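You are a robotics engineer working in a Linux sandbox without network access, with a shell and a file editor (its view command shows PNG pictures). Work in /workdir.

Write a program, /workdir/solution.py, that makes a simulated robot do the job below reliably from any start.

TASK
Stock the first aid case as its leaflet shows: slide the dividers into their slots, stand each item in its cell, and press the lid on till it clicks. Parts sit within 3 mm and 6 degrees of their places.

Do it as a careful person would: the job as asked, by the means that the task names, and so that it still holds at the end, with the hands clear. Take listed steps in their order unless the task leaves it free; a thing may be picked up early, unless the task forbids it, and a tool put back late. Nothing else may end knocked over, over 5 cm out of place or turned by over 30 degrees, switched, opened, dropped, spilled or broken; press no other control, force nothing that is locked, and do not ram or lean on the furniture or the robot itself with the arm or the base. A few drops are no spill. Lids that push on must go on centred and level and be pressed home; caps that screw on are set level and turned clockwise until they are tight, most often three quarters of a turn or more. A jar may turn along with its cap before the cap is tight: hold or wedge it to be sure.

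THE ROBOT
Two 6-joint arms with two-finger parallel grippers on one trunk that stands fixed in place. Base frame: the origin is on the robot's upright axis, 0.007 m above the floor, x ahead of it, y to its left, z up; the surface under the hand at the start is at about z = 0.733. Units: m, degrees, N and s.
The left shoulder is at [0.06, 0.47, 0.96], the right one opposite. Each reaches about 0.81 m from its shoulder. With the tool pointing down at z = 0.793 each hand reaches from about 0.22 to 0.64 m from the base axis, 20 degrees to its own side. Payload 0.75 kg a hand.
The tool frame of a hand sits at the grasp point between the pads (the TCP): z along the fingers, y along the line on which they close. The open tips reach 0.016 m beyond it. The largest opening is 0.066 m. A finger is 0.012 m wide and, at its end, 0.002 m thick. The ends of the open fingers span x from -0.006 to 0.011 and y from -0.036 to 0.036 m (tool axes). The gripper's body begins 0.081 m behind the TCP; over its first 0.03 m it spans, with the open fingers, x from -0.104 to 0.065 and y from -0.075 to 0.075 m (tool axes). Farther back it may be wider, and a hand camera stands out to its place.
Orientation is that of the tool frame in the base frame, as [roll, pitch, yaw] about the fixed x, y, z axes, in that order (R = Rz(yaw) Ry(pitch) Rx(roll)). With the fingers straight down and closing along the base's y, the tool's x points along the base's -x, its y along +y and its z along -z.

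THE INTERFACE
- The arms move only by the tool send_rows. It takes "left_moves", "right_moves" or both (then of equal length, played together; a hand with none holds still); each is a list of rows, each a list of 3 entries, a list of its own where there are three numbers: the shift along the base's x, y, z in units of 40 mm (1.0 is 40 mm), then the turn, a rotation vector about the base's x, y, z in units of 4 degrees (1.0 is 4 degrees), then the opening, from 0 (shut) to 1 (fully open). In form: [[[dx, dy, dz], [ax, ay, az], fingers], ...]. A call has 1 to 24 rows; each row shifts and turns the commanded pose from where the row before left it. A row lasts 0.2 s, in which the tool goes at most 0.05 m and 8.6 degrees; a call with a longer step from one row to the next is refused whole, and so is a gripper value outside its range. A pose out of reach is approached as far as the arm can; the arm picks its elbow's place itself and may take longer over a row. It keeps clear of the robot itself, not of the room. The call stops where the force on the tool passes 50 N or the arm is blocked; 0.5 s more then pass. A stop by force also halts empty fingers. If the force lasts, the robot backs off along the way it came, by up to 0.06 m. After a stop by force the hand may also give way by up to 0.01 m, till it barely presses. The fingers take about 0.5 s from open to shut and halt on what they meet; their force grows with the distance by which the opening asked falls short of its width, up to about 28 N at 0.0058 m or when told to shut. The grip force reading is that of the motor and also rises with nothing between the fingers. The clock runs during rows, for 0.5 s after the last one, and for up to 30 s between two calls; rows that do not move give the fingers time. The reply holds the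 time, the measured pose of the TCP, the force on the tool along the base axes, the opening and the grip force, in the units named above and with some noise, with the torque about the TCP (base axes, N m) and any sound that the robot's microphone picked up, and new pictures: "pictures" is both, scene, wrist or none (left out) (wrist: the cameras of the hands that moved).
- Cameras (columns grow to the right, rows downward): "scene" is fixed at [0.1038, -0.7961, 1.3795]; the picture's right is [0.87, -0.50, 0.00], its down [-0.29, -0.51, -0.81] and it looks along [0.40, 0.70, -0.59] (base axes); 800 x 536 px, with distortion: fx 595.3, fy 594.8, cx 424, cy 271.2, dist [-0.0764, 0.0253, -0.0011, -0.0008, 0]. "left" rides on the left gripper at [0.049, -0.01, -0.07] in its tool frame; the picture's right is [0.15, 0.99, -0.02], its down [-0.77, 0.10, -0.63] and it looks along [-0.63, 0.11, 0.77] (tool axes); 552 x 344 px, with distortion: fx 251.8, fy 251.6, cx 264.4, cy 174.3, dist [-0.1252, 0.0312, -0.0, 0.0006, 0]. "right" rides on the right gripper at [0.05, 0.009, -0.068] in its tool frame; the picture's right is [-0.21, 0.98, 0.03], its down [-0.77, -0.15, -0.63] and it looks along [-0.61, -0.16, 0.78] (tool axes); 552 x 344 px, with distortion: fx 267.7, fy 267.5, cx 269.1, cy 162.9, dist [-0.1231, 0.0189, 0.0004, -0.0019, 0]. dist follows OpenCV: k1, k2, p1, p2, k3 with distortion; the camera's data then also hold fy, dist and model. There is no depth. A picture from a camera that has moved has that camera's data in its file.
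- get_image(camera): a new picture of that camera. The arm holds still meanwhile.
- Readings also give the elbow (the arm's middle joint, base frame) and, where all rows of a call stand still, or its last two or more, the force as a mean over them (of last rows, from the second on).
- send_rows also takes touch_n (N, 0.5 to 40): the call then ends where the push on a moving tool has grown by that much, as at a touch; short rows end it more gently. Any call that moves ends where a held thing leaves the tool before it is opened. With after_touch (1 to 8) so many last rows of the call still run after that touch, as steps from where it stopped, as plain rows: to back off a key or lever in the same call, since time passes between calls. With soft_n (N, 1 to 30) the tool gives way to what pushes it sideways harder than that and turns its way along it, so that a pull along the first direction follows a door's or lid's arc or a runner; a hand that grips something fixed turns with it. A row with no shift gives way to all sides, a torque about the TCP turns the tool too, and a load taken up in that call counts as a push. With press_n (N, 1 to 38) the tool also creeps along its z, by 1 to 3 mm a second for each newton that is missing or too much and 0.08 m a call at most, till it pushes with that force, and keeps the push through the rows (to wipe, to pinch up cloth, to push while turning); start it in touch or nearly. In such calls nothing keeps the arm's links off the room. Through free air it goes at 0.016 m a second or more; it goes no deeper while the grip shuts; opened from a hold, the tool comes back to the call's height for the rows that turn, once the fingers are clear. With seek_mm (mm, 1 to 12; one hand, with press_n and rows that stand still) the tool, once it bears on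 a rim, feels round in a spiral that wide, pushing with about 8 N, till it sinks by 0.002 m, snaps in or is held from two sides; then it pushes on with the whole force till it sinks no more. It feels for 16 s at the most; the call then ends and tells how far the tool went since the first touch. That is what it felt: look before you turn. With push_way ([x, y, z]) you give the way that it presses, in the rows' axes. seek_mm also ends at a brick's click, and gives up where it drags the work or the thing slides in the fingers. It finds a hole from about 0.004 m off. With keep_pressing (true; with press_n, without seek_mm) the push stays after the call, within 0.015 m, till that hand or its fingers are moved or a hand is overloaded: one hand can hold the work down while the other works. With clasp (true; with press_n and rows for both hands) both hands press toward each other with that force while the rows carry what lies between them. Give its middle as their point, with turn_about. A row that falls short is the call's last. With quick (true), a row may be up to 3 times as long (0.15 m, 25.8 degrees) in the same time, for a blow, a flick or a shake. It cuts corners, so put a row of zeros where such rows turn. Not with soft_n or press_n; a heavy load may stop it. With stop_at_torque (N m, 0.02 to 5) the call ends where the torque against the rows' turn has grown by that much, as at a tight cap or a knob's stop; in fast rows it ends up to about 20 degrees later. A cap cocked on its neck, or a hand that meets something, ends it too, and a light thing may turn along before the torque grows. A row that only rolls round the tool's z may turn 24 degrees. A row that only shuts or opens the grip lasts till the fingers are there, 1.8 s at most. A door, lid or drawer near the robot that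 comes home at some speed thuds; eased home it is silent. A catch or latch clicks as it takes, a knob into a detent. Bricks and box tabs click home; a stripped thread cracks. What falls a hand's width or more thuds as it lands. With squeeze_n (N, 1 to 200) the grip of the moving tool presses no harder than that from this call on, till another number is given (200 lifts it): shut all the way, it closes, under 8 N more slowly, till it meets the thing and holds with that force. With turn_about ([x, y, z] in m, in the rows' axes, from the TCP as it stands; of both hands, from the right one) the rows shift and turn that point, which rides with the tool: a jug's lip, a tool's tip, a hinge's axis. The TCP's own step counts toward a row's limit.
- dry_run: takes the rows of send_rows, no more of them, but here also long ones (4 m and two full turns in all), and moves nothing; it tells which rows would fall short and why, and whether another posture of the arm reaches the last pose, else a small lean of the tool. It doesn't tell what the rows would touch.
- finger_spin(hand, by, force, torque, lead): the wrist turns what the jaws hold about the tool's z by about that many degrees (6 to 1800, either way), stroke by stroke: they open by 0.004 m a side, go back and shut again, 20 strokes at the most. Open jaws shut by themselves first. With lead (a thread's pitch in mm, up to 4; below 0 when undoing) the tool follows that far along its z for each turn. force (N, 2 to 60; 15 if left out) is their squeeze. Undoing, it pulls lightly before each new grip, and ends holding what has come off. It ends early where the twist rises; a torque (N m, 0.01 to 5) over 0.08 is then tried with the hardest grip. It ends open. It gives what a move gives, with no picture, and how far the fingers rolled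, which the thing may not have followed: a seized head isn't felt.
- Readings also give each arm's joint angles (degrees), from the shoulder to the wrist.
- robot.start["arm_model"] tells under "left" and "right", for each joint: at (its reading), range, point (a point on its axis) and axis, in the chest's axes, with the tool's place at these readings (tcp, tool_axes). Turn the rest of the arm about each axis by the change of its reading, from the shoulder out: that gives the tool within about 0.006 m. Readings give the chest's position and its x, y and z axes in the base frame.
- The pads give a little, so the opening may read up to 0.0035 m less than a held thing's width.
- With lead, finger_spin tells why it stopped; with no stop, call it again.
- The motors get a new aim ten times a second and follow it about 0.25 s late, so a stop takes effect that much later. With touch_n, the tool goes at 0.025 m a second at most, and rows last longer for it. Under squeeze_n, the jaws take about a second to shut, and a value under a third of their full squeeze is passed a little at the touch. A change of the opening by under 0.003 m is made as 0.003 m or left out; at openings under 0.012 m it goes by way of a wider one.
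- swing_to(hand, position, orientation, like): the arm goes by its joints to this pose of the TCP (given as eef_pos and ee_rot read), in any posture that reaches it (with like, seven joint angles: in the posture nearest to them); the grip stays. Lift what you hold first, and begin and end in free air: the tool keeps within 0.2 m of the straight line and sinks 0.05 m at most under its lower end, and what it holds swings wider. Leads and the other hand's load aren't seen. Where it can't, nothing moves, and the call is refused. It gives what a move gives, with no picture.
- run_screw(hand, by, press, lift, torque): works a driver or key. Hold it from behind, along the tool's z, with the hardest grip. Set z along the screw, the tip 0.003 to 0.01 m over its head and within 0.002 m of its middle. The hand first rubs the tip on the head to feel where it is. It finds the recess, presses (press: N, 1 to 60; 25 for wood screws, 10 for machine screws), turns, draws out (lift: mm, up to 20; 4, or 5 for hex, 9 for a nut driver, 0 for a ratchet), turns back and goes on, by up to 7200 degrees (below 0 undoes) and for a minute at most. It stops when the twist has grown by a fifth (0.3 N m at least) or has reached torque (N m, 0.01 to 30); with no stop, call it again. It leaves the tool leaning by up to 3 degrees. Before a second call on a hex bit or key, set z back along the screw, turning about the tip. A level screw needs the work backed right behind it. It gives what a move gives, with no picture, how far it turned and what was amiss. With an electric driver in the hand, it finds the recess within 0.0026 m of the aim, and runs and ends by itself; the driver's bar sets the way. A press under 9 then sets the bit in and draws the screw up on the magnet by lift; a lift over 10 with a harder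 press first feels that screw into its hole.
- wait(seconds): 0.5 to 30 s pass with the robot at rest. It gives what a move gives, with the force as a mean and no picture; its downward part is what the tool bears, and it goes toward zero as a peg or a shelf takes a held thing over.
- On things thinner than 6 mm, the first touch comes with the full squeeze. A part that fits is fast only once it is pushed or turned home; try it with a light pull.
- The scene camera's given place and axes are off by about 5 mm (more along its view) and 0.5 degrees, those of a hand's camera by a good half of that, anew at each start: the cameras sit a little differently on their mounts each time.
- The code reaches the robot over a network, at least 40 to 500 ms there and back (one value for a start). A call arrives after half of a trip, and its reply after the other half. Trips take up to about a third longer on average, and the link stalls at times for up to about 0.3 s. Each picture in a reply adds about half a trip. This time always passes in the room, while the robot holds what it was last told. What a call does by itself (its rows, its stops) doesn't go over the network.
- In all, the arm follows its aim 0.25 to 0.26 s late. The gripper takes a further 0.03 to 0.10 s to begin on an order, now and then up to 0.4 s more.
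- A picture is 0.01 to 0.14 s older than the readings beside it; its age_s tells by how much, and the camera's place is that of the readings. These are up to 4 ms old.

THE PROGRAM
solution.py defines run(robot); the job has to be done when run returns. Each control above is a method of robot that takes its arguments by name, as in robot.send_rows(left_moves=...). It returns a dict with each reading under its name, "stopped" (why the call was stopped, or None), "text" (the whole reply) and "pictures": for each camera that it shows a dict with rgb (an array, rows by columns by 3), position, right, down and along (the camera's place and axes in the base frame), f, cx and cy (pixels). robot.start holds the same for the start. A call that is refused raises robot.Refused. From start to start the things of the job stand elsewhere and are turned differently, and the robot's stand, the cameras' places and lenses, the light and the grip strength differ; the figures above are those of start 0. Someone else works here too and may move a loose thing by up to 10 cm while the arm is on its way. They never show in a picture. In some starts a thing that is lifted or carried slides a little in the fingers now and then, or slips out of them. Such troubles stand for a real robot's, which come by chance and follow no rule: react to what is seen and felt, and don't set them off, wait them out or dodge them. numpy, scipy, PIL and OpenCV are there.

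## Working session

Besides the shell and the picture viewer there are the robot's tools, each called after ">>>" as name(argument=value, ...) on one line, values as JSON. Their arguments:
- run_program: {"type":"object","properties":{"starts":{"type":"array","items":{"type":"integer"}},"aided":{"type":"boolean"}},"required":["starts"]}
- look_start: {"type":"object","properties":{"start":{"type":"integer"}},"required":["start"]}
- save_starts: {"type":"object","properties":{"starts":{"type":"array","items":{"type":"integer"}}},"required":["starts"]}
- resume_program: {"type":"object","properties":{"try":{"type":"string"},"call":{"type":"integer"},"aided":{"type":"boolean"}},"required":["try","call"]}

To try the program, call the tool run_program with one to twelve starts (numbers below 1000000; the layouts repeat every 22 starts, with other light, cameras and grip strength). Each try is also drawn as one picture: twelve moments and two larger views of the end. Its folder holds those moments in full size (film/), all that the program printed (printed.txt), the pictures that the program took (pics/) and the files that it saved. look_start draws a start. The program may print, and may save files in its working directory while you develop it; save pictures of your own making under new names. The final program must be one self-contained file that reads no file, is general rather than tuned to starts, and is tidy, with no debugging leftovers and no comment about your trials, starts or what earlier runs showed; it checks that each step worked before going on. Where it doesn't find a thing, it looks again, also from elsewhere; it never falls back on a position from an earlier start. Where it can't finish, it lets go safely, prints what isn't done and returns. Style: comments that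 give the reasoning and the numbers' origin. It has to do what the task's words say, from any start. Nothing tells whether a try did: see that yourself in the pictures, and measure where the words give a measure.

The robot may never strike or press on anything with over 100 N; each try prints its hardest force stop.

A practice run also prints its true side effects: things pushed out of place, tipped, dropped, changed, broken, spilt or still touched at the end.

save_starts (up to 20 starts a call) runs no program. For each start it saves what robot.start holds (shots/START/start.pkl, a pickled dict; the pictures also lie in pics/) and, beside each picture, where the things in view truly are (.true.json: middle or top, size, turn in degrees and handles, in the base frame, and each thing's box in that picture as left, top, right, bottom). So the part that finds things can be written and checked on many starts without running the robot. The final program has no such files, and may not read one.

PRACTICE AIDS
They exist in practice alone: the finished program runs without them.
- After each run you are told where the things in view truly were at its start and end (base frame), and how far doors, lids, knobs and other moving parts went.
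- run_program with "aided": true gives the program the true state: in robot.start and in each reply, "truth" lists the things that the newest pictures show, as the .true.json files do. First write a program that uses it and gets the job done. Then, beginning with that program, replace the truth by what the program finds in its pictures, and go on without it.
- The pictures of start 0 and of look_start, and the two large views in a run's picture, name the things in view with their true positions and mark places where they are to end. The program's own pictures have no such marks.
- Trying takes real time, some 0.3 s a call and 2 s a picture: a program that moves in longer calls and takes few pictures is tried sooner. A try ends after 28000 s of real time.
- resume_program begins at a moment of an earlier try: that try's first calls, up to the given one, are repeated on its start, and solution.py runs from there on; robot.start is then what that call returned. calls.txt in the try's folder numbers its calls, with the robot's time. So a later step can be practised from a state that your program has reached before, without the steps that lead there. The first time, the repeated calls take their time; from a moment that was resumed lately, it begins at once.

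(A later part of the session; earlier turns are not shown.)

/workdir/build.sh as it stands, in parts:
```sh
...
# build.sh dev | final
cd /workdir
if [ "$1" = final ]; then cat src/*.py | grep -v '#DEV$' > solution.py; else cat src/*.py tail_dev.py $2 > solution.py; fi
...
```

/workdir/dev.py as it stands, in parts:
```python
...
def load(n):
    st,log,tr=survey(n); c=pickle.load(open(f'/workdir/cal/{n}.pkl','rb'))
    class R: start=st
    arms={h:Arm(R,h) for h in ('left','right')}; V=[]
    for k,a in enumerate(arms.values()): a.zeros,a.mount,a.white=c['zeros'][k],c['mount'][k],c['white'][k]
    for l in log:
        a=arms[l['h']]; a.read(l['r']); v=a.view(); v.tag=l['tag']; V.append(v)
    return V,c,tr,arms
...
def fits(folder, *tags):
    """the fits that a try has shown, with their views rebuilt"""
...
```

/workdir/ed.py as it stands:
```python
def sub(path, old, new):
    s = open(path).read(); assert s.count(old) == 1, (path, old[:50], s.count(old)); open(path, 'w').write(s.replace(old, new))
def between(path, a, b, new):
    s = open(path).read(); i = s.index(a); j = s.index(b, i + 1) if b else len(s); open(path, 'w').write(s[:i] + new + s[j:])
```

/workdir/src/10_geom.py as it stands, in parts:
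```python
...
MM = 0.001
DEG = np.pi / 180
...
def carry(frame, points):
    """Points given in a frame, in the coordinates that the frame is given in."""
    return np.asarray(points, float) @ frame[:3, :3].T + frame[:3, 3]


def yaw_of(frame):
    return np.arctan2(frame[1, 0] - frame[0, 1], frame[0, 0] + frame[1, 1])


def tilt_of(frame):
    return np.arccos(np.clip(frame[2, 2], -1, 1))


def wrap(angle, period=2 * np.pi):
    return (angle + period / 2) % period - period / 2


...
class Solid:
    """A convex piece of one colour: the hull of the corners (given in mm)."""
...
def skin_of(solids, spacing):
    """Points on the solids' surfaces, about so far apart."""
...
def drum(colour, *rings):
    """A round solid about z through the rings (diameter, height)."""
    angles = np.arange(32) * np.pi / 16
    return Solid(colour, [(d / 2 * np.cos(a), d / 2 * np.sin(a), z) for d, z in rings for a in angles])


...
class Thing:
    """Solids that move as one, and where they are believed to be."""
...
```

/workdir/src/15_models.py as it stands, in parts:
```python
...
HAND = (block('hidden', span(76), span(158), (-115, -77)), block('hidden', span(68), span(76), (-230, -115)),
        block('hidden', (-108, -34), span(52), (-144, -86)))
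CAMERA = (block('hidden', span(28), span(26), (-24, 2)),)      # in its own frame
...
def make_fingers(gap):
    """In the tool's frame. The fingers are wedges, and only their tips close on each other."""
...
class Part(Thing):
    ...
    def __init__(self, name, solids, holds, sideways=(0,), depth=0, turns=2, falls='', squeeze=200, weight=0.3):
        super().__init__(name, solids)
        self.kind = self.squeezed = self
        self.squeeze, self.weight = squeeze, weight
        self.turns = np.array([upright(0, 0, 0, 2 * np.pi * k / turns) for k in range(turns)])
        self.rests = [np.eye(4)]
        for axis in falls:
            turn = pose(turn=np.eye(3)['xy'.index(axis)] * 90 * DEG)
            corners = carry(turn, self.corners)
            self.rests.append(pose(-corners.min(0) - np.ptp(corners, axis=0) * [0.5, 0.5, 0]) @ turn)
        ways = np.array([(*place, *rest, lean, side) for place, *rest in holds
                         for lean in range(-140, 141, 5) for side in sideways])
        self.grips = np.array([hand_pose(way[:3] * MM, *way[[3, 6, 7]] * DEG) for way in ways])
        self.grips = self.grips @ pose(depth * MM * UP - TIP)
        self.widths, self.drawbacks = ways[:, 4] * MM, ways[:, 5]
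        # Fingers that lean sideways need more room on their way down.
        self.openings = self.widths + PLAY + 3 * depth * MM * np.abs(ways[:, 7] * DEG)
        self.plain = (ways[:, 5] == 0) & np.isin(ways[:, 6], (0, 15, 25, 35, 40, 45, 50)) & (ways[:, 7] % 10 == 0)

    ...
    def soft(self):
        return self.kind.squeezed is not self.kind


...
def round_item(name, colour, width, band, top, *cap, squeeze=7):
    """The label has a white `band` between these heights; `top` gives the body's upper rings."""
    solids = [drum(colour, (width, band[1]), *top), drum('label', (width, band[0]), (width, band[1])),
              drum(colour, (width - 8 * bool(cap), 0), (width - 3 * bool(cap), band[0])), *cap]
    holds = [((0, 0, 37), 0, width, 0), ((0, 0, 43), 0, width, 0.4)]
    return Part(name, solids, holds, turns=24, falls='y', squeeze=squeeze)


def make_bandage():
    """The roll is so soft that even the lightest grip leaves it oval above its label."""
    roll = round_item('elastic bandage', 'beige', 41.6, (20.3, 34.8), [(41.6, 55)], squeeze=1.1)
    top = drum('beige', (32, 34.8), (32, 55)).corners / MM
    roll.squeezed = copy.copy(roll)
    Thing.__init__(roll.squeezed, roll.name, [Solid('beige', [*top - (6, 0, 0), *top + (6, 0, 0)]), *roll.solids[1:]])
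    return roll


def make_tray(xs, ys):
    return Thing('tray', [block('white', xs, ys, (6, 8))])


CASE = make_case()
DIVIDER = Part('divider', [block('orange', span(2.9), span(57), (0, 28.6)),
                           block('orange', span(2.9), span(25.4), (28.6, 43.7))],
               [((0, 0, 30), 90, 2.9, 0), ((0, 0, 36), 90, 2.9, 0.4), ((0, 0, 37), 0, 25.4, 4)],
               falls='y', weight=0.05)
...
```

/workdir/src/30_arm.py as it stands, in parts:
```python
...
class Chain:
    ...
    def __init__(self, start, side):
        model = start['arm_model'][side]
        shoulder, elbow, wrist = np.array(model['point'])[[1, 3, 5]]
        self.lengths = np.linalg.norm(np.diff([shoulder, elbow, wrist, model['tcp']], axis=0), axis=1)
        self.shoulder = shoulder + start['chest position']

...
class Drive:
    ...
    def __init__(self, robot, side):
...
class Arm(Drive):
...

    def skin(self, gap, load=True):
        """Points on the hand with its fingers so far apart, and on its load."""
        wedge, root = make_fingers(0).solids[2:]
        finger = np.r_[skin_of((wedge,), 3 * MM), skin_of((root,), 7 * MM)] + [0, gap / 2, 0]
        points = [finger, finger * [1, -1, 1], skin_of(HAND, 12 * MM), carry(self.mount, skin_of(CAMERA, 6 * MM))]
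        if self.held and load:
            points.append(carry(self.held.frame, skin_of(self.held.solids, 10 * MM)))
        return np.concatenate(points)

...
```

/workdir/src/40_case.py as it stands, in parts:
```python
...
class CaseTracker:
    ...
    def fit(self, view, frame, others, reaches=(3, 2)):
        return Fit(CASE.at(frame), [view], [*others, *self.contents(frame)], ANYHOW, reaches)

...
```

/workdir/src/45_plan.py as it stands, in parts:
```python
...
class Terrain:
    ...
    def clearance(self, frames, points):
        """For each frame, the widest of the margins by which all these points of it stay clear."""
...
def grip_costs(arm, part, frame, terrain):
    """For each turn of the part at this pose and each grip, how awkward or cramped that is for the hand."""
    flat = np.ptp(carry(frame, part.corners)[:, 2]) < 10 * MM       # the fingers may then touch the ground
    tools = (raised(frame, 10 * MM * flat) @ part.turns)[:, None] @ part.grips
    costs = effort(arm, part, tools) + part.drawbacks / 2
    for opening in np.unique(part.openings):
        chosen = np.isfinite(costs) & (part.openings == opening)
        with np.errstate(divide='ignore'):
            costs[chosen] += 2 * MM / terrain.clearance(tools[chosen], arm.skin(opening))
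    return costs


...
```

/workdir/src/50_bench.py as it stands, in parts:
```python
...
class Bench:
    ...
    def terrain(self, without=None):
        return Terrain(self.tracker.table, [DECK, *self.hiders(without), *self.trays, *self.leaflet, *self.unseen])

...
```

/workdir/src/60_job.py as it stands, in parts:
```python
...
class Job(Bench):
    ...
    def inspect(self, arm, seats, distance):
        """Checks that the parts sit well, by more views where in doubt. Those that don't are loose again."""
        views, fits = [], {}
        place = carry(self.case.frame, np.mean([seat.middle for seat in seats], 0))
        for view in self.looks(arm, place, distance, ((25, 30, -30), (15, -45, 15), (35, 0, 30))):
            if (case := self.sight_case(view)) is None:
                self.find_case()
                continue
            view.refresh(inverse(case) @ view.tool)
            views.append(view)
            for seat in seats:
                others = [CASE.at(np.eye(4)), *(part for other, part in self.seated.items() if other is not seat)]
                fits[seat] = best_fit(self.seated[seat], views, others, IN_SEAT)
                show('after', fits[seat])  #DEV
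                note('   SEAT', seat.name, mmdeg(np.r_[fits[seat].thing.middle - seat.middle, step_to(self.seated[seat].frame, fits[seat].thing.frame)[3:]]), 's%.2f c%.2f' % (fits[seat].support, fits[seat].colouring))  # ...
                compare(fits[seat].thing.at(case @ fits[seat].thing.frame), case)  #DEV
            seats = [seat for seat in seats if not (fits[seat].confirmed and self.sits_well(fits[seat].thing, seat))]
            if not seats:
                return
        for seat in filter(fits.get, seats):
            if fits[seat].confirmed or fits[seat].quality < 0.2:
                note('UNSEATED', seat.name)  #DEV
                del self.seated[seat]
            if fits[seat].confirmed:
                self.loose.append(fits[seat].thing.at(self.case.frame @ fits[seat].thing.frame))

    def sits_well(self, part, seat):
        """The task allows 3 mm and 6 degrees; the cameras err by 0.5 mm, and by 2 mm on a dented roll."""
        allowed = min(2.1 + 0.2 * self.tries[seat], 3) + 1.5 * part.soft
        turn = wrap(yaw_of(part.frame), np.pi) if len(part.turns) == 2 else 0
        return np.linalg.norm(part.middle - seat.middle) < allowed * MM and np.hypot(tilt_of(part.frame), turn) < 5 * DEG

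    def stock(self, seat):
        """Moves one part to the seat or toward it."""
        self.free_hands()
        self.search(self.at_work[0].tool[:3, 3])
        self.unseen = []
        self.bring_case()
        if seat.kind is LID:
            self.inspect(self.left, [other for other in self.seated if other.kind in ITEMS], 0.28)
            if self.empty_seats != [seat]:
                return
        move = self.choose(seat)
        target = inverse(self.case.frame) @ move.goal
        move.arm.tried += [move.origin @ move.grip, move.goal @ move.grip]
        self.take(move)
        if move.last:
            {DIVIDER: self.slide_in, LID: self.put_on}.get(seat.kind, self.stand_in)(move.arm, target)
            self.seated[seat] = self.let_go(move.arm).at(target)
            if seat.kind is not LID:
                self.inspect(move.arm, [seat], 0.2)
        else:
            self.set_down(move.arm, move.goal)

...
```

```bash
cd /workdir && cat > /tmp/e5.py <<'EOF'
import sys; sys.path.insert(0,'/workdir')
from ed import *
between('src/15_models.py', "def make_bandage(", "def make_tray(", '''def make_bandage():
    """The roll is so soft that even the lightest grip leaves it dented, with an oval top to go by."""
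    roll = round_item('elastic bandage', 'beige', 41.6, (20.3, 34.8), [(41.6, 55)], squeeze=1.1)
    ends = drum('beige', (28, 42), (28, 54)).corners / MM
    top = np.r_[ends - (6.3, 0, 0), ends + (6.3, 0, 0)]
    foot = np.r_[top[top[:, 2] < 43], drum('beige', (41.6, 0), (41.6, 10)).corners / MM]
    roll.give, roll.squeezed = 19 * MM, copy.copy(roll)
    Thing.__init__(roll.squeezed, roll.name, [Solid('beige', top), Solid('hidden', foot)])
    roll.squeezed.turns = DIVIDER.turns
    return roll


''')
sub('src/15_models.py', "        self.squeeze, self.weight = squeeze, weight\n", "        self.squeeze, self.weight = squeeze, weight\n        self.give = 0.0         # by how much it is narrower in the fingers\n")
sub('src/15_models.py', "        return self.kind.squeezed is not self.kind\n", "        return self.kind.give > 0\n")
sub('src/45_plan.py', '''        with np.errstate(divide='ignore'):
            costs[chosen] += 2 * MM / terrain.clearance(tools[chosen], arm.skin(opening))
''', '''        shut = part.widths[part.openings == opening].min() - part.kind.give
        with np.errstate(divide='ignore'):
            costs[chosen] += 2 * MM / terrain.clearance(tools[chosen], arm.skin(opening, shut))
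''')
between('src/30_arm.py', "    def skin(", "        if self.held and load:", '''    def skin(self, *gaps, load=True):
        """Points on the hand, on its fingers at each of these gaps, and on its load."""
        wedge, root = make_fingers(0).solids[2:]
        finger = np.r_[skin_of((wedge,), 3 * MM), skin_of((root,), 7 * MM)]
        points = [(finger + [0, gap / 2, 0]) * [1, side, 1] for gap in gaps for side in (-1, 1)]
        points += [skin_of(HAND, 12 * MM), carry(self.mount, skin_of(CAMERA, 6 * MM))]
''')
sub('src/60_job.py', '''            seats = [seat for seat in seats if not (fits[seat].confirmed and self.sits_well(fits[seat].thing, seat))]
''', '''            seats = [seat for seat in seats if not self.sits_well(fits[seat], seat)]
''')
between('src/60_job.py', "    def sits_well(", "    def stock(", '''    def sits_well(self, fit, seat):
        """The task allows 3 mm and 6 degrees. One view errs by up to 1.5 mm, three by half of that."""
        allowed = min(2.1 + 0.15 * self.tries[seat], 3) - 0.3 * (3 - len(fit.views))
        frame = fit.thing.frame
        turn = wrap(yaw_of(frame), np.pi) if len(seat.turns) == 2 else 0
        return (fit.confirmed and np.linalg.norm(fit.thing.middle - seat.middle) < allowed * MM
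                and np.hypot(tilt_of(frame), turn) < 5 * DEG)

''')
EOF
python3 /tmp/e5.py && ./build.sh dev && cat t_plan.py | head -40
```

```text
2133 solution.py
from dev import *
import dev; dev.note=lambda *a:0
L=pickle.load(open('cal/leaflets.pkl','rb')); P={p.name:p for p in ITEMS+[LID]}; P['case divider']=DIVIDER
for n in map(int,sys.argv[1:]):
    V,c,tr,arms=load(n); z=c['case'][2,3]; T=pickle.load(open(f'cal/trays{n}.pkl','rb')); trays=[TRAYS[h].at(upright(*T[h][:2,3],z,yaw_of(T[h]))) for h in T]
    loose=[P[t[0]].at(t[1]) for t in pickle.load(open(f'cal/things{n}.pkl','rb')) if t[3]>.5]
    for v in V:
        if v.tag=='leaflet':
            r=read_drawing(v,Fit(LEAFLET.at(L[n]),[v],(),np.diag(spread(3*MM,.5*DEG)),(3,2)).thing)
            if r: seats=r
    case=CASE.at(c['case']); fix=trays+[LEAFLET.at(L[n])]; t0=time.time()
    borders=ConvexHull(np.concatenate([carry(t.frame,t.corners) for t in (*trays,case)])[:,:2]).equations
    print(n,end=':')
    for tasks in ([(arms['right'],s) for s in seats[:8]],[(arms['left'],s) for s in seats[8:]]+[(arms['right'],LID.at(LID_SEAT))]):
        ob=Terrain(0,fix+loose+[t.at(pose((0,.007,0))@t.frame) for t in trays if t.place[1]<case.place[1] and len(tasks)==8]); S=plan_station(case,tasks,ob,borders); S=case.frame if S is None else S
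        r=ob.room(np.array([case.frame]+plan_slide(case.frame,S,ob)),FOOT)/MM; print(' room %.0f %.0f'%(r[0],r[1:].min()),end='')
        m=plan_move(list(arms.values()),case,S,Terrain(z,fix+loose)).cost-3
        print(' ',S[:2,3],'%.0f'%(yaw_of(S)/DEG),'max %.1f move %.1f'%(max(least_effort(S[None],*t)[0] for t in tasks),m),end='')
        case=CASE.at(S); loose=[t for t in loose if t.name!='divider']
    print('  %.1fs'%(time.time()-t0))
```

```bash
cd /workdir
rm -rf runs/01[4-9]* runs/02[0-4]*
```

```text
(no output)
```

>>> run_program(starts=[76,81,82,83,85,86,87,89], aided=true)

```text
start 76: the program ran to its end; ended at 500 s after 150 calls; force stops 0; side effects: aid case hangs over the edge; picture: runs/034_start76/film.png
truly, at the start (base frame, m): first aid case middle [0.452, -0.003, 0.753], turned -101.0 degrees; case divider middle [0.285, -0.203, 0.76], turned 90.0 degrees; case divider middle [0.277, -0.279, 0.76], turned 84.0 degrees; case divider middle [0.274, -0.325, 0.76], turned 66.0 degrees; case divider middle [0.281, -0.389, 0.76], turned 99.0 degrees; case divider middle [0.354, -0.2, 0.76], turned 79.0 degrees; case divider middle [0.339, -0.268, 0.76], turned 91.0 degrees; case divider middle [0.342, -0.327, 0.76], turned 71.0 degrees; case divider middle [0.33, -0.414, 0.76], turned 84.0 degrees; eye wash bottle middle [0.408, 0.336, 0.772], turned 128.0 degrees; burn gel jar middle [0.317, 0.434, 0.766], turned 68.0 degrees; bandage strip box middle [0.397, 0.229, 0.771], turned 74.0 degrees; gauze pad box middle [0.491, 0.417, 0.767], turned -32.0 degrees; elastic bandage middle [0.331, 0.233, 0.765]; exam glove box middle [0.584, 0.322, 0.765], turned 78.0 degrees; iodine bottle middle [0.322, 0.358, 0.773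], turned -131.0 degrees
truly, at the end (base frame, m): first aid case middle [0.27, -0.043, 0.751], turned -12.0 degrees; case divider middle [0.228, 0.002, 0.761], turned 168.0 degrees; case divider middle [0.277, -0.279, 0.76], turned 84.0 degrees; case divider middle [0.274, -0.325, 0.76], turned 66.0 degrees; case divider middle [0.281, -0.389, 0.76], turned 99.0 degrees; case divider middle [0.326, -0.018, 0.762], turned 168.0 degrees; case divider middle [0.277, -0.009, 0.761], turned 169.0 degrees; case divider middle [0.375, -0.028, 0.762], turned 168.0 degrees; case divider middle [0.33, -0.414, 0.76], turned 84.0 degrees; eye wash bottle middle [0.408, 0.336, 0.772], turned 128.0 degrees; burn gel jar middle [0.317, 0.434, 0.766], turned 68.0 degrees; bandage strip box middle [0.397, 0.229, 0.771], turned 74.0 degrees; gauze pad box middle [0.491, 0.417, 0.767], turned -32.0 degrees; elastic bandage middle [0.331, 0.233, 0.765]; exam glove box middle [0.584, 0.322, 0.765], turned 78.0 degrees; iodine bottle middle [0.322, 0.358, 0.773], turned -131.0 degrees
Trying again, as no grip takes the divider to its place.
Trying again, as no grip takes the divider to its place.
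Trying again, as no grip takes the divider to its place.
Trying again, as no grip takes the divider to its place.
Trying again, as no grip takes the divider to its place.
Trying again, as no grip takes the divider to its place.
Trying again, as no grip takes the divider to its place.
Trying again, as no grip takes the divider to its place.
Trying again, as the right arm was stopped on its way.
Trying again, as the right arm was stopped on its way.
Not done, as the divider would not go into its place. Still to be put in place: divider, divider, divider, divider, exam glove box, iodine bottle, cotton ball jar, cold spray can, alcohol wipe box, eye wash bottle, burn gel jar, bandage strip box, gauze pad box, elastic bandage, lid.
calls 150 cpu 110

start 81: the program ran to its end; ended at 1083 s after 453 calls; force stops 0; side effects: none; picture: runs/034_start81/film.png
truly, at the start (base frame, m): first aid case middle [0.506, 0.132, 0.765], turned -84.0 degrees; case divider middle [0.377, -0.146, 0.773], turned 110.0 degrees; case divider middle [0.386, -0.188, 0.773], turned -56.0 degrees; case divider middle [0.407, -0.26, 0.773], turned 111.0 degrees; case divider middle [0.441, -0.312, 0.773], turned 122.0 degrees; case divider middle [0.436, -0.142, 0.773], turned 111.0 degrees; case divider middle [0.465, -0.206, 0.773], turned 112.0 degrees; case divider middle [0.475, -0.23, 0.773], turned 105.0 degrees; case divider middle [0.501, -0.327, 0.773], turned 93.0 degrees; eye wash bottle middle [0.24, 0.392, 0.785], turned -23.0 degrees; burn gel jar middle [0.32, 0.499, 0.779], turned 2.0 degrees; bandage strip box middle [0.43, 0.314, 0.784], turned 98.0 degrees; gauze pad box middle [0.397, 0.522, 0.78], turned 78.0 degrees; elastic bandage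 middle [0.265, 0.291, 0.778]; exam glove box middle [0.417, 0.426, 0.782], turned -68.0 degrees; iodine bottle middle [0.327, 0.356, 0.786], turned 68.0 degrees
truly, at the end (base frame, m): first aid case middle [0.394, 0.04, 0.765], turned 17.0 degrees; case divider middle [0.336, 0.058, 0.775], turned -163.0 degrees; case divider middle [0.381, -0.001, 0.775], turned 17.0 degrees; case divider middle [0.476, 0.029, 0.775], turned -163.0 degrees; case divider middle [0.405, 0.006, 0.775], turned -163.0 degrees; case divider middle [0.384, 0.073, 0.775], turned -163.0 degrees; case divider middle [0.334, -0.016, 0.775], turned -163.0 degrees; case divider middle [0.479, 0.103, 0.775], turned -163.0 degrees; case divider middle [0.432, 0.088, 0.775], turned -163.0 degrees; eye wash bottle middle [0.309, -0.024, 0.787], turned 174.0 degrees; burn gel jar middle [0.357, -0.008, 0.781], turned -12.0 degrees; bandage strip box middle [0.391, 0.002, 0.786], turned -163.0 degrees; gauze pad box middle [0.442, 0.018, 0.782], turned -163.0 degrees; elastic bandage middle [0.501, 0.036, 0.779]; exam glove box middle [0.3, 0.047, 0.784], turned 17.0 degrees; iodine bottle middle [0.36, 0.067, 0.788], turned 143.0 degrees
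The case is stocked and its lid has clicked home.
calls 453 cpu 100

start 82: the program ran to its end; ended at 1775 s after 577 calls; force stops 0; side effects: aid gloves is still touched; aid case hangs over the edge; picture: runs/034_start82/film.png
truly, at the start (base frame, m): first aid case middle [0.459, 0.116, 0.752], turned -80.0 degrees; case divider middle [0.368, -0.126, 0.759], turned 91.0 degrees; case divider middle [0.388, -0.234, 0.759], turned 109.0 degrees; case divider middle [0.399, -0.276, 0.759], turned 102.0 degrees; case divider middle [0.399, -0.323, 0.759], turned 108.0 degrees; case divider middle [0.437, -0.111, 0.759], turned 101.0 degrees; case divider middle [0.457, -0.22, 0.759], turned 91.0 degrees; case divider middle [0.459, -0.287, 0.759], turned 98.0 degrees; case divider middle [0.47, -0.34, 0.759], turned 101.0 degrees; eye wash bottle middle [0.361, 0.332, 0.771], turned 136.0 degrees; burn gel jar middle [0.256, 0.437, 0.765], turned -120.0 degrees; bandage strip box middle [0.445, 0.333, 0.77], turned -18.0 degrees; gauze pad box middle [0.406, 0.466, 0.766], turned 99.0 degrees; elastic bandage middle [0.345, 0.422, 0.764]; exam glove box middle [0.423, 0.393, 0.768], turned -168.0 degrees; iodine bottle middle [0.298, 0.363, 0.772], turned 55.0 degrees
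truly, at the end (base frame, m): first aid case middle [0.303, 0.013, 0.751], turned 41.0 degrees; case divider middle [0.326, -0.013, 0.761], turned -139.0 degrees; case divider middle [0.354, 0.106, 0.761], turned -138.0 degrees; case divider middle [0.307, -0.03, 0.76], turned -139.0 degrees; case divider middle [0.269, -0.063, 0.759], turned 41.0 degrees; case divider middle [0.279, 0.039, 0.76], turned -139.0 degrees; case divider middle [0.316, 0.073, 0.761], turned -139.0 degrees; case divider middle [0.242, 0.007, 0.759], turned -139.0 degrees; eye wash bottle middle [0.25, -0.08, 0.771], turned 54.0 degrees; burn gel jar middle [0.287, -0.047, 0.766], turned 71.0 degrees; bandage strip box middle [0.317, -0.021, 0.771], turned -139.0 degrees; gauze pad box middle [0.354, 0.012, 0.768], turned -139.0 degrees; elastic bandage middle [0.402, 0.052, 0.763]; exam glove box middle [0.223, -0.022, 0.79], turned 20.0 degrees; iodine bottle middle [0.262, 0.025, 0.773], turned -39.0 degrees; cotton ball jar middle [0.297, 0.056, 0.766], turned 29.0 degrees
Trying again, as the burn gel jar is not where it was.
Trying again, as the lid does not click home.
Trying again, as the exam glove box does not go into its cell.
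Trying again, as the exam glove box cannot be put in as it is held.
Trying again, as the exam glove box is not where it was.
Trying again, as the exam glove box is not where it was.
Trying again, as the fingers missed the exam glove box.
Trying again, as no grip takes the exam glove box to its place.
Trying again, as the exam glove box is not where it was.
Trying again, as no grip takes the exam glove box to its place.
Not done, as the exam glove box would not go into its place. Still to be put in place: exam glove box, alcohol wipe box, lid.
calls 577 cpu 319

start 83: the program ran to its end; ended at 1313 s after 549 calls; force stops 0; side effects: none; picture: runs/034_start83/film.png
truly, at the start (base frame, m): first aid case middle [0.539, -0.001, 0.753], turned -96.0 degrees; case divider middle [0.404, -0.168, 0.761], turned 74.0 degrees; case divider middle [0.35, -0.241, 0.761], turned 74.0 degrees; case divider middle [0.342, -0.272, 0.761], turned 56.0 degrees; case divider middle [0.304, -0.369, 0.761], turned 63.0 degrees; case divider middle [0.451, -0.202, 0.761], turned 66.0 degrees; case divider middle [0.413, -0.273, 0.761], turned 71.0 degrees; case divider middle [0.399, -0.319, 0.761], turned 66.0 degrees; case divider middle [0.37, -0.366, 0.761], turned 67.0 degrees; eye wash bottle middle [0.434, 0.297, 0.773], turned -100.0 degrees; burn gel jar middle [0.534, 0.242, 0.767], turned 105.0 degrees; bandage strip box middle [0.589, 0.212, 0.772], turned 94.0 degrees; gauze pad box middle [0.595, 0.278, 0.768], turned -28.0 degrees; elastic bandage middle [0.516, 0.318, 0.767]; exam glove box middle [0.598, 0.367, 0.77], turned -135.0 degrees; iodine bottle middle [0.442, 0.388, 0.774], turned 49.0 degrees
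truly, at the end (base frame, m): first aid case middle [0.373, 0.038, 0.753], turned 78.0 degrees; case divider middle [0.339, 0.045, 0.763], turned -102.0 degrees; case divider middle [0.407, 0.031, 0.763], turned -102.0 degrees; case divider middle [0.423, 0.104, 0.763], turned -102.0 degrees; case divider middle [0.36, 0.143, 0.763], turned 78.0 degrees; case divider middle [0.328, -0.004, 0.763], turned -102.0 degrees; case divider middle [0.349, 0.095, 0.763], turned -102.0 degrees; case divider middle [0.391, -0.043, 0.763], turned -102.0 degrees; case divider middle [0.402, 0.007, 0.763], turned -102.0 degrees; eye wash bottle middle [0.386, -0.068, 0.775], turned 161.0 degrees; burn gel jar middle [0.398, -0.019, 0.769], turned 5.0 degrees; bandage strip box middle [0.407, 0.019, 0.774], turned 78.0 degrees; gauze pad box middle [0.417, 0.067, 0.77], turned -102.0 degrees; elastic bandage middle [0.428, 0.129, 0.768]; exam glove box middle [0.32, -0.04, 0.772], turned 78.0 degrees; iodine bottle middle [0.334, 0.021, 0.776], turned -21.0 degrees
The case is stocked and its lid has clicked home.
calls 549 cpu 117

start 85: the program ran to its end; ended at 1239 s after 471 calls; force stops 0; side effects: none; picture: runs/034_start85/film.png
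truly, at the start (base frame, m): first aid case middle [0.494, 0.007, 0.752], turned -103.0 degrees; case divider middle [0.327, -0.185, 0.76], turned 82.0 degrees; case divider middle [0.304, -0.275, 0.76], turned 80.0 degrees; case divider middle [0.281, -0.335, 0.76], turned -93.0 degrees; case divider middle [0.28, -0.402, 0.76], turned 89.0 degrees; case divider middle [0.381, -0.224, 0.76], turned 92.0 degrees; case divider middle [0.379, -0.262, 0.76], turned 70.0 degrees; case divider middle [0.358, -0.319, 0.76], turned 103.0 degrees; case divider middle [0.368, -0.377, 0.76], turned 64.0 degrees; eye wash bottle middle [0.516, 0.419, 0.772], turned -37.0 degrees; burn gel jar middle [0.488, 0.332, 0.766], turned -74.0 degrees; bandage strip box middle [0.558, 0.193, 0.771], turned 82.0 degrees; gauze pad box middle [0.577, 0.266, 0.767], turned 62.0 degrees; elastic bandage middle [0.446, 0.415, 0.765]; exam glove box middle [0.599, 0.414, 0.769], turned -21.0 degrees; iodine bottle middle [0.508, 0.268, 0.773], turned -35.0 degrees
truly, at the end (base frame, m): first aid case middle [0.443, -0.007, 0.752], turned -42.0 degrees; case divider middle [0.43, 0.053, 0.762], turned 137.0 degrees; case divider middle [0.467, 0.02, 0.762], turned 137.0 degrees; case divider middle [0.42, -0.032, 0.762], turned -43.0 degrees; case divider middle [0.541, -0.048, 0.762], turned 138.0 degrees; case divider middle [0.504, -0.014, 0.762], turned -43.0 degrees; case divider middle [0.364, 0.018, 0.762], turned 137.0 degrees; case divider middle [0.402, -0.015, 0.762], turned 137.0 degrees; eye wash bottle middle [0.346, 0.035, 0.774], turned -79.0 degrees; burn gel jar middle [0.383, 0.001, 0.768], turned -97.0 degrees; bandage strip box middle [0.41, -0.024, 0.773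], turned 138.0 degrees; gauze pad box middle [0.448, -0.057, 0.769], turned -42.0 degrees; elastic bandage middle [0.493, -0.099, 0.767]; exam glove box middle [0.403, 0.077, 0.771], turned -42.0 degrees; iodine bottle middle [0.449, 0.036, 0.775], turned -45.0 degrees; cotton ball jar middle [0.486, 0.003, 0.768], turned -77.0 degrees
The case is stocked and its lid has clicked home.
calls 471 cpu 106

start 86: the program ran to its end; ended at 1421 s after 510 calls; force stops 0; side effects: none; picture: runs/034_start86/film.png
truly, at the start (base frame, m): first aid case middle [0.505, 0.036, 0.761], turned -103.0 degrees; case divider middle [0.34, -0.186, 0.769], turned 89.0 degrees; case divider middle [0.33, -0.206, 0.769], turned 91.0 degrees; case divider middle [0.313, -0.309, 0.769], turned 71.0 degrees; case divider middle [0.313, -0.327, 0.769], turned 74.0 degrees; case divider middle [0.408, -0.18, 0.769], turned 83.0 degrees; case divider middle [0.404, -0.247, 0.769], turned 83.0 degrees; case divider middle [0.409, -0.284, 0.769], turned 93.0 degrees; case divider middle [0.374, -0.381, 0.769], turned 66.0 degrees; eye wash bottle middle [0.451, 0.458, 0.781], turned -174.0 degrees; burn gel jar middle [0.367, 0.352, 0.775], turned -12.0 degrees; bandage strip box middle [0.509, 0.266, 0.78], turned 91.0 degrees; gauze pad box middle [0.51, 0.347, 0.776], turned 42.0 degrees; elastic bandage middle [0.421, 0.31, 0.774]; exam glove box middle [0.519, 0.446, 0.778], turned -93.0 degrees; iodine bottle middle [0.427, 0.371, 0.782], turned -175.0 degrees
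truly, at the end (base frame, m): first aid case middle [0.386, 0.055, 0.761], turned -80.0 degrees; case divider middle [0.348, 0.074, 0.771], turned 100.0 degrees; case divider middle [0.34, 0.123, 0.771], turned 100.0 degrees; case divider middle [0.352, 0.049, 0.771], turned -80.0 degrees; case divider middle [0.365, -0.025, 0.771], turned 100.0 degrees; case divider middle [0.412, 0.11, 0.771], turned 100.0 degrees; case divider middle [0.421, 0.061, 0.771], turned 100.0 degrees; case divider middle [0.438, -0.038, 0.771], turned 100.0 degrees; case divider middle [0.43, 0.011, 0.771], turned 100.0 degrees; eye wash bottle middle [0.335, 0.148, 0.783], turned 133.0 degrees; burn gel jar middle [0.344, 0.098, 0.777], turned -52.0 degrees; bandage strip box middle [0.349, 0.063, 0.782], turned 100.0 degrees; gauze pad box middle [0.358, 0.012, 0.778], turned -81.0 degrees; elastic bandage middle [0.367, -0.048, 0.776]; exam glove box middle [0.405, 0.148, 0.78], turned 100.0 degrees; iodine bottle middle [0.417, 0.084, 0.784], turned 71.0 degrees
Trying again, as the lid does not click home.
Trying again, as the lid is not where it was.
The case is stocked and its lid has clicked home.
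calls 510 cpu 105

start 87: the program ran to its end; ended at 2240 s after 932 calls; force stops 0; side effects: aid case is still touched; picture: runs/034_start87/film.png
truly, at the start (base frame, m): first aid case middle [0.478, 0.18, 0.764], turned -90.0 degrees; case divider middle [0.358, -0.052, 0.772], turned 97.0 degrees; case divider middle [0.381, -0.098, 0.772], turned -71.0 degrees; case divider middle [0.362, -0.164, 0.772], turned 83.0 degrees; case divider middle [0.383, -0.242, 0.772], turned -81.0 degrees; case divider middle [0.425, -0.043, 0.772], turned 98.0 degrees; case divider middle [0.434, -0.106, 0.772], turned 97.0 degrees; case divider middle [0.444, -0.18, 0.772], turned 107.0 degrees; case divider middle [0.453, -0.245, 0.772], turned 108.0 degrees; eye wash bottle middle [0.28, 0.399, 0.784], turned -25.0 degrees; burn gel jar middle [0.263, 0.456, 0.778], turned 57.0 degrees; bandage strip box middle [0.366, 0.36, 0.783], turned -82.0 degrees; gauze pad box middle [0.431, 0.562, 0.779], turned -135.0 degrees; elastic bandage middle [0.263, 0.519, 0.777]; exam glove box middle [0.447, 0.496, 0.781], turned -152.0 degrees; iodine bottle middle [0.371, 0.505, 0.785], turned -86.0 degrees
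truly, at the end (base frame, m): first aid case middle [0.277, 0.125, 0.764], turned -73.0 degrees; case divider middle [0.295, 0.183, 0.774], turned 107.0 degrees; case divider middle [0.221, 0.186, 0.773], turned 107.0 degrees; case divider middle [0.235, 0.138, 0.773], turned -73.0 degrees; case divider middle [0.325, 0.088, 0.774], turned 107.0 degrees; case divider middle [0.31, 0.135, 0.774], turned -73.0 degrees; case divider middle [0.243, 0.115, 0.774], turned 107.0 degrees; case divider middle [0.34, 0.039, 0.774], turned 107.0 degrees; case divider middle [0.265, 0.042, 0.774], turned 107.0 degrees; eye wash bottle middle [0.216, 0.211, 0.785], turned 5.0 degrees; burn gel jar middle [0.23, 0.162, 0.779], turned 75.0 degrees; bandage strip box middle [0.241, 0.128, 0.785], turned -73.0 degrees; gauze pad box middle [0.258, 0.077, 0.781], turned 107.0 degrees; elastic bandage middle [0.272, 0.018, 0.779]; exam glove box middle [0.285, 0.217, 0.783], turned 106.0 degrees; iodine bottle middle [0.303, 0.159, 0.787], turned -67.0 degrees
Trying again, as the lid does not click home.
Trying again, as the lid does not click home.
Trying again, as the lid does not click home.
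Trying again, as the lid does not click home.
Trying again, as the lid does not click home.
Not done, as the lid would not go into its place. Still to be put in place: lid.
calls 932 cpu 222

start 89: the program ran to its end; ended at 1546 s after 446 calls; force stops 0; side effects: none; picture: runs/034_start89/film.png
truly, at the start (base frame, m): first aid case middle [0.57, 0.122, 0.762], turned -92.0 degrees; case divider middle [0.451, -0.14, 0.77], turned 96.0 degrees; case divider middle [0.449, -0.166, 0.77], turned 86.0 degrees; case divider middle [0.461, -0.231, 0.77], turned 91.0 degrees; case divider middle [0.454, -0.275, 0.77], turned 107.0 degrees; case divider middle [0.497, -0.115, 0.77], turned 76.0 degrees; case divider middle [0.525, -0.19, 0.77], turned 96.0 degrees; case divider middle [0.517, -0.25, 0.77], turned 99.0 degrees; case divider middle [0.509, -0.313, 0.77], turned 77.0 degrees; eye wash bottle middle [0.414, 0.307, 0.782], turned 93.0 degrees; burn gel jar middle [0.464, 0.512, 0.776], turned 8.0 degrees; bandage strip box middle [0.59, 0.335, 0.781], turned 110.0 degrees; gauze pad box middle [0.579, 0.403, 0.777], turned -169.0 degrees; elastic bandage middle [0.48, 0.444, 0.775]; exam glove box middle [0.551, 0.527, 0.779], turned 168.0 degrees; iodine bottle middle [0.483, 0.375, 0.783], turned 132.0 degrees
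truly, at the end (base frame, m): first aid case middle [0.469, 0.04, 0.762], turned 2.0 degrees; case divider middle [0.467, 0.075, 0.772], turned -178.0 degrees; case divider middle [0.418, 0.073, 0.772], turned -177.0 degrees; case divider middle [0.568, 0.08, 0.772], turned -177.0 degrees; case divider middle [0.545, 0.008, 0.772], turned -178.0 degrees; case divider middle [0.518, 0.078, 0.772], turned -178.0 degrees; case divider middle [0.395, 0.002, 0.772], turned -178.0 degrees; case divider middle [0.47, 0.005, 0.772], turned -178.0 degrees; case divider middle [0.445, 0.004, 0.772], turned -178.0 degrees; eye wash bottle middle [0.37, 0.002, 0.784], turned 94.0 degrees; burn gel jar middle [0.42, 0.003, 0.778], turned 37.0 degrees; bandage strip box middle [0.459, 0.004, 0.783], turned 2.0 degrees; gauze pad box middle [0.507, 0.007, 0.779], turned -177.0 degrees; elastic bandage middle [0.48, 0.444, 0.775]; exam glove box middle [0.38, 0.073, 0.781], turned -177.0 degrees; iodine bottle middle [0.443, 0.075, 0.785], turned 166.0 degrees
Trying again, as no grip takes the elastic bandage to its place.
Trying again, as no grip takes the elastic bandage to its place.
Trying again, as no grip takes the elastic bandage to its place.
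Trying again, as no grip takes the elastic bandage to its place.
Trying again, as no grip takes the elastic bandage to its place.
Trying again, as no grip takes the elastic bandage to its place.
Trying again, as no grip takes the elastic bandage to its place.
Trying again, as no grip takes the elastic bandage to its place.
Trying again, as no grip takes the elastic bandage to its place.
Trying again, as no grip takes the elastic bandage to its place.
Not done, as the elastic bandage would not go into its place. Still to be put in place: elastic bandage, lid.
calls 446 cpu 428
```

```bash
cd /workdir && ls && wc -l src/*.py
```

```text
__pycache__
ana6.py
ana7.py
ana8.py
ana9.py
build.sh
cal
cal0.pkl
cal10.pkl
cal16.pkl
cam.py
data.py
dev.py
dev_view.py
e5
ed.py
ev.py
exp1.py
exp2.py
exp_b.py
exp_cal.py
exp_survey.py
fing.py
fingers.pkl
fitcase.py
fitfinger.py
fr.py
jt.py
kin.py
lg.sh
mont.py
mounts.pkl
old_chain.py
pics
plot.py
rel.py
replay.py
resume.txt
runs
shots
sm.py
solution.py
src
start0
stop_at.txt
t.py
t_b2.py
t_b3.py
t_b4.py
t_band.py
t_best.py
t_case.py
t_div.py
t_face.py
t_fing.py
t_hand.py
t_hand2.py
t_hand3.py
t_items.py
t_k.py
t_l.py
t_leaf.py
t_leaf2.py
t_leaf3.py
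t_map.py
t_map2.py
t_plan.py
t_round.py
t_round2.py
t_shape.py
t_shape2.py
t_snap.py
t_station.py
t_tray.py
t_tray2.py
tail_dev.py
tk.py
tq.py
tr.py
v
   225 src/10_geom.py
   176 src/15_models.py
   314 src/20_vision.py
   315 src/30_arm.py
    84 src/40_case.py
    42 src/42_leaflet.py
   187 src/45_plan.py
   246 src/50_bench.py
   431 src/60_job.py
  2020 total
```

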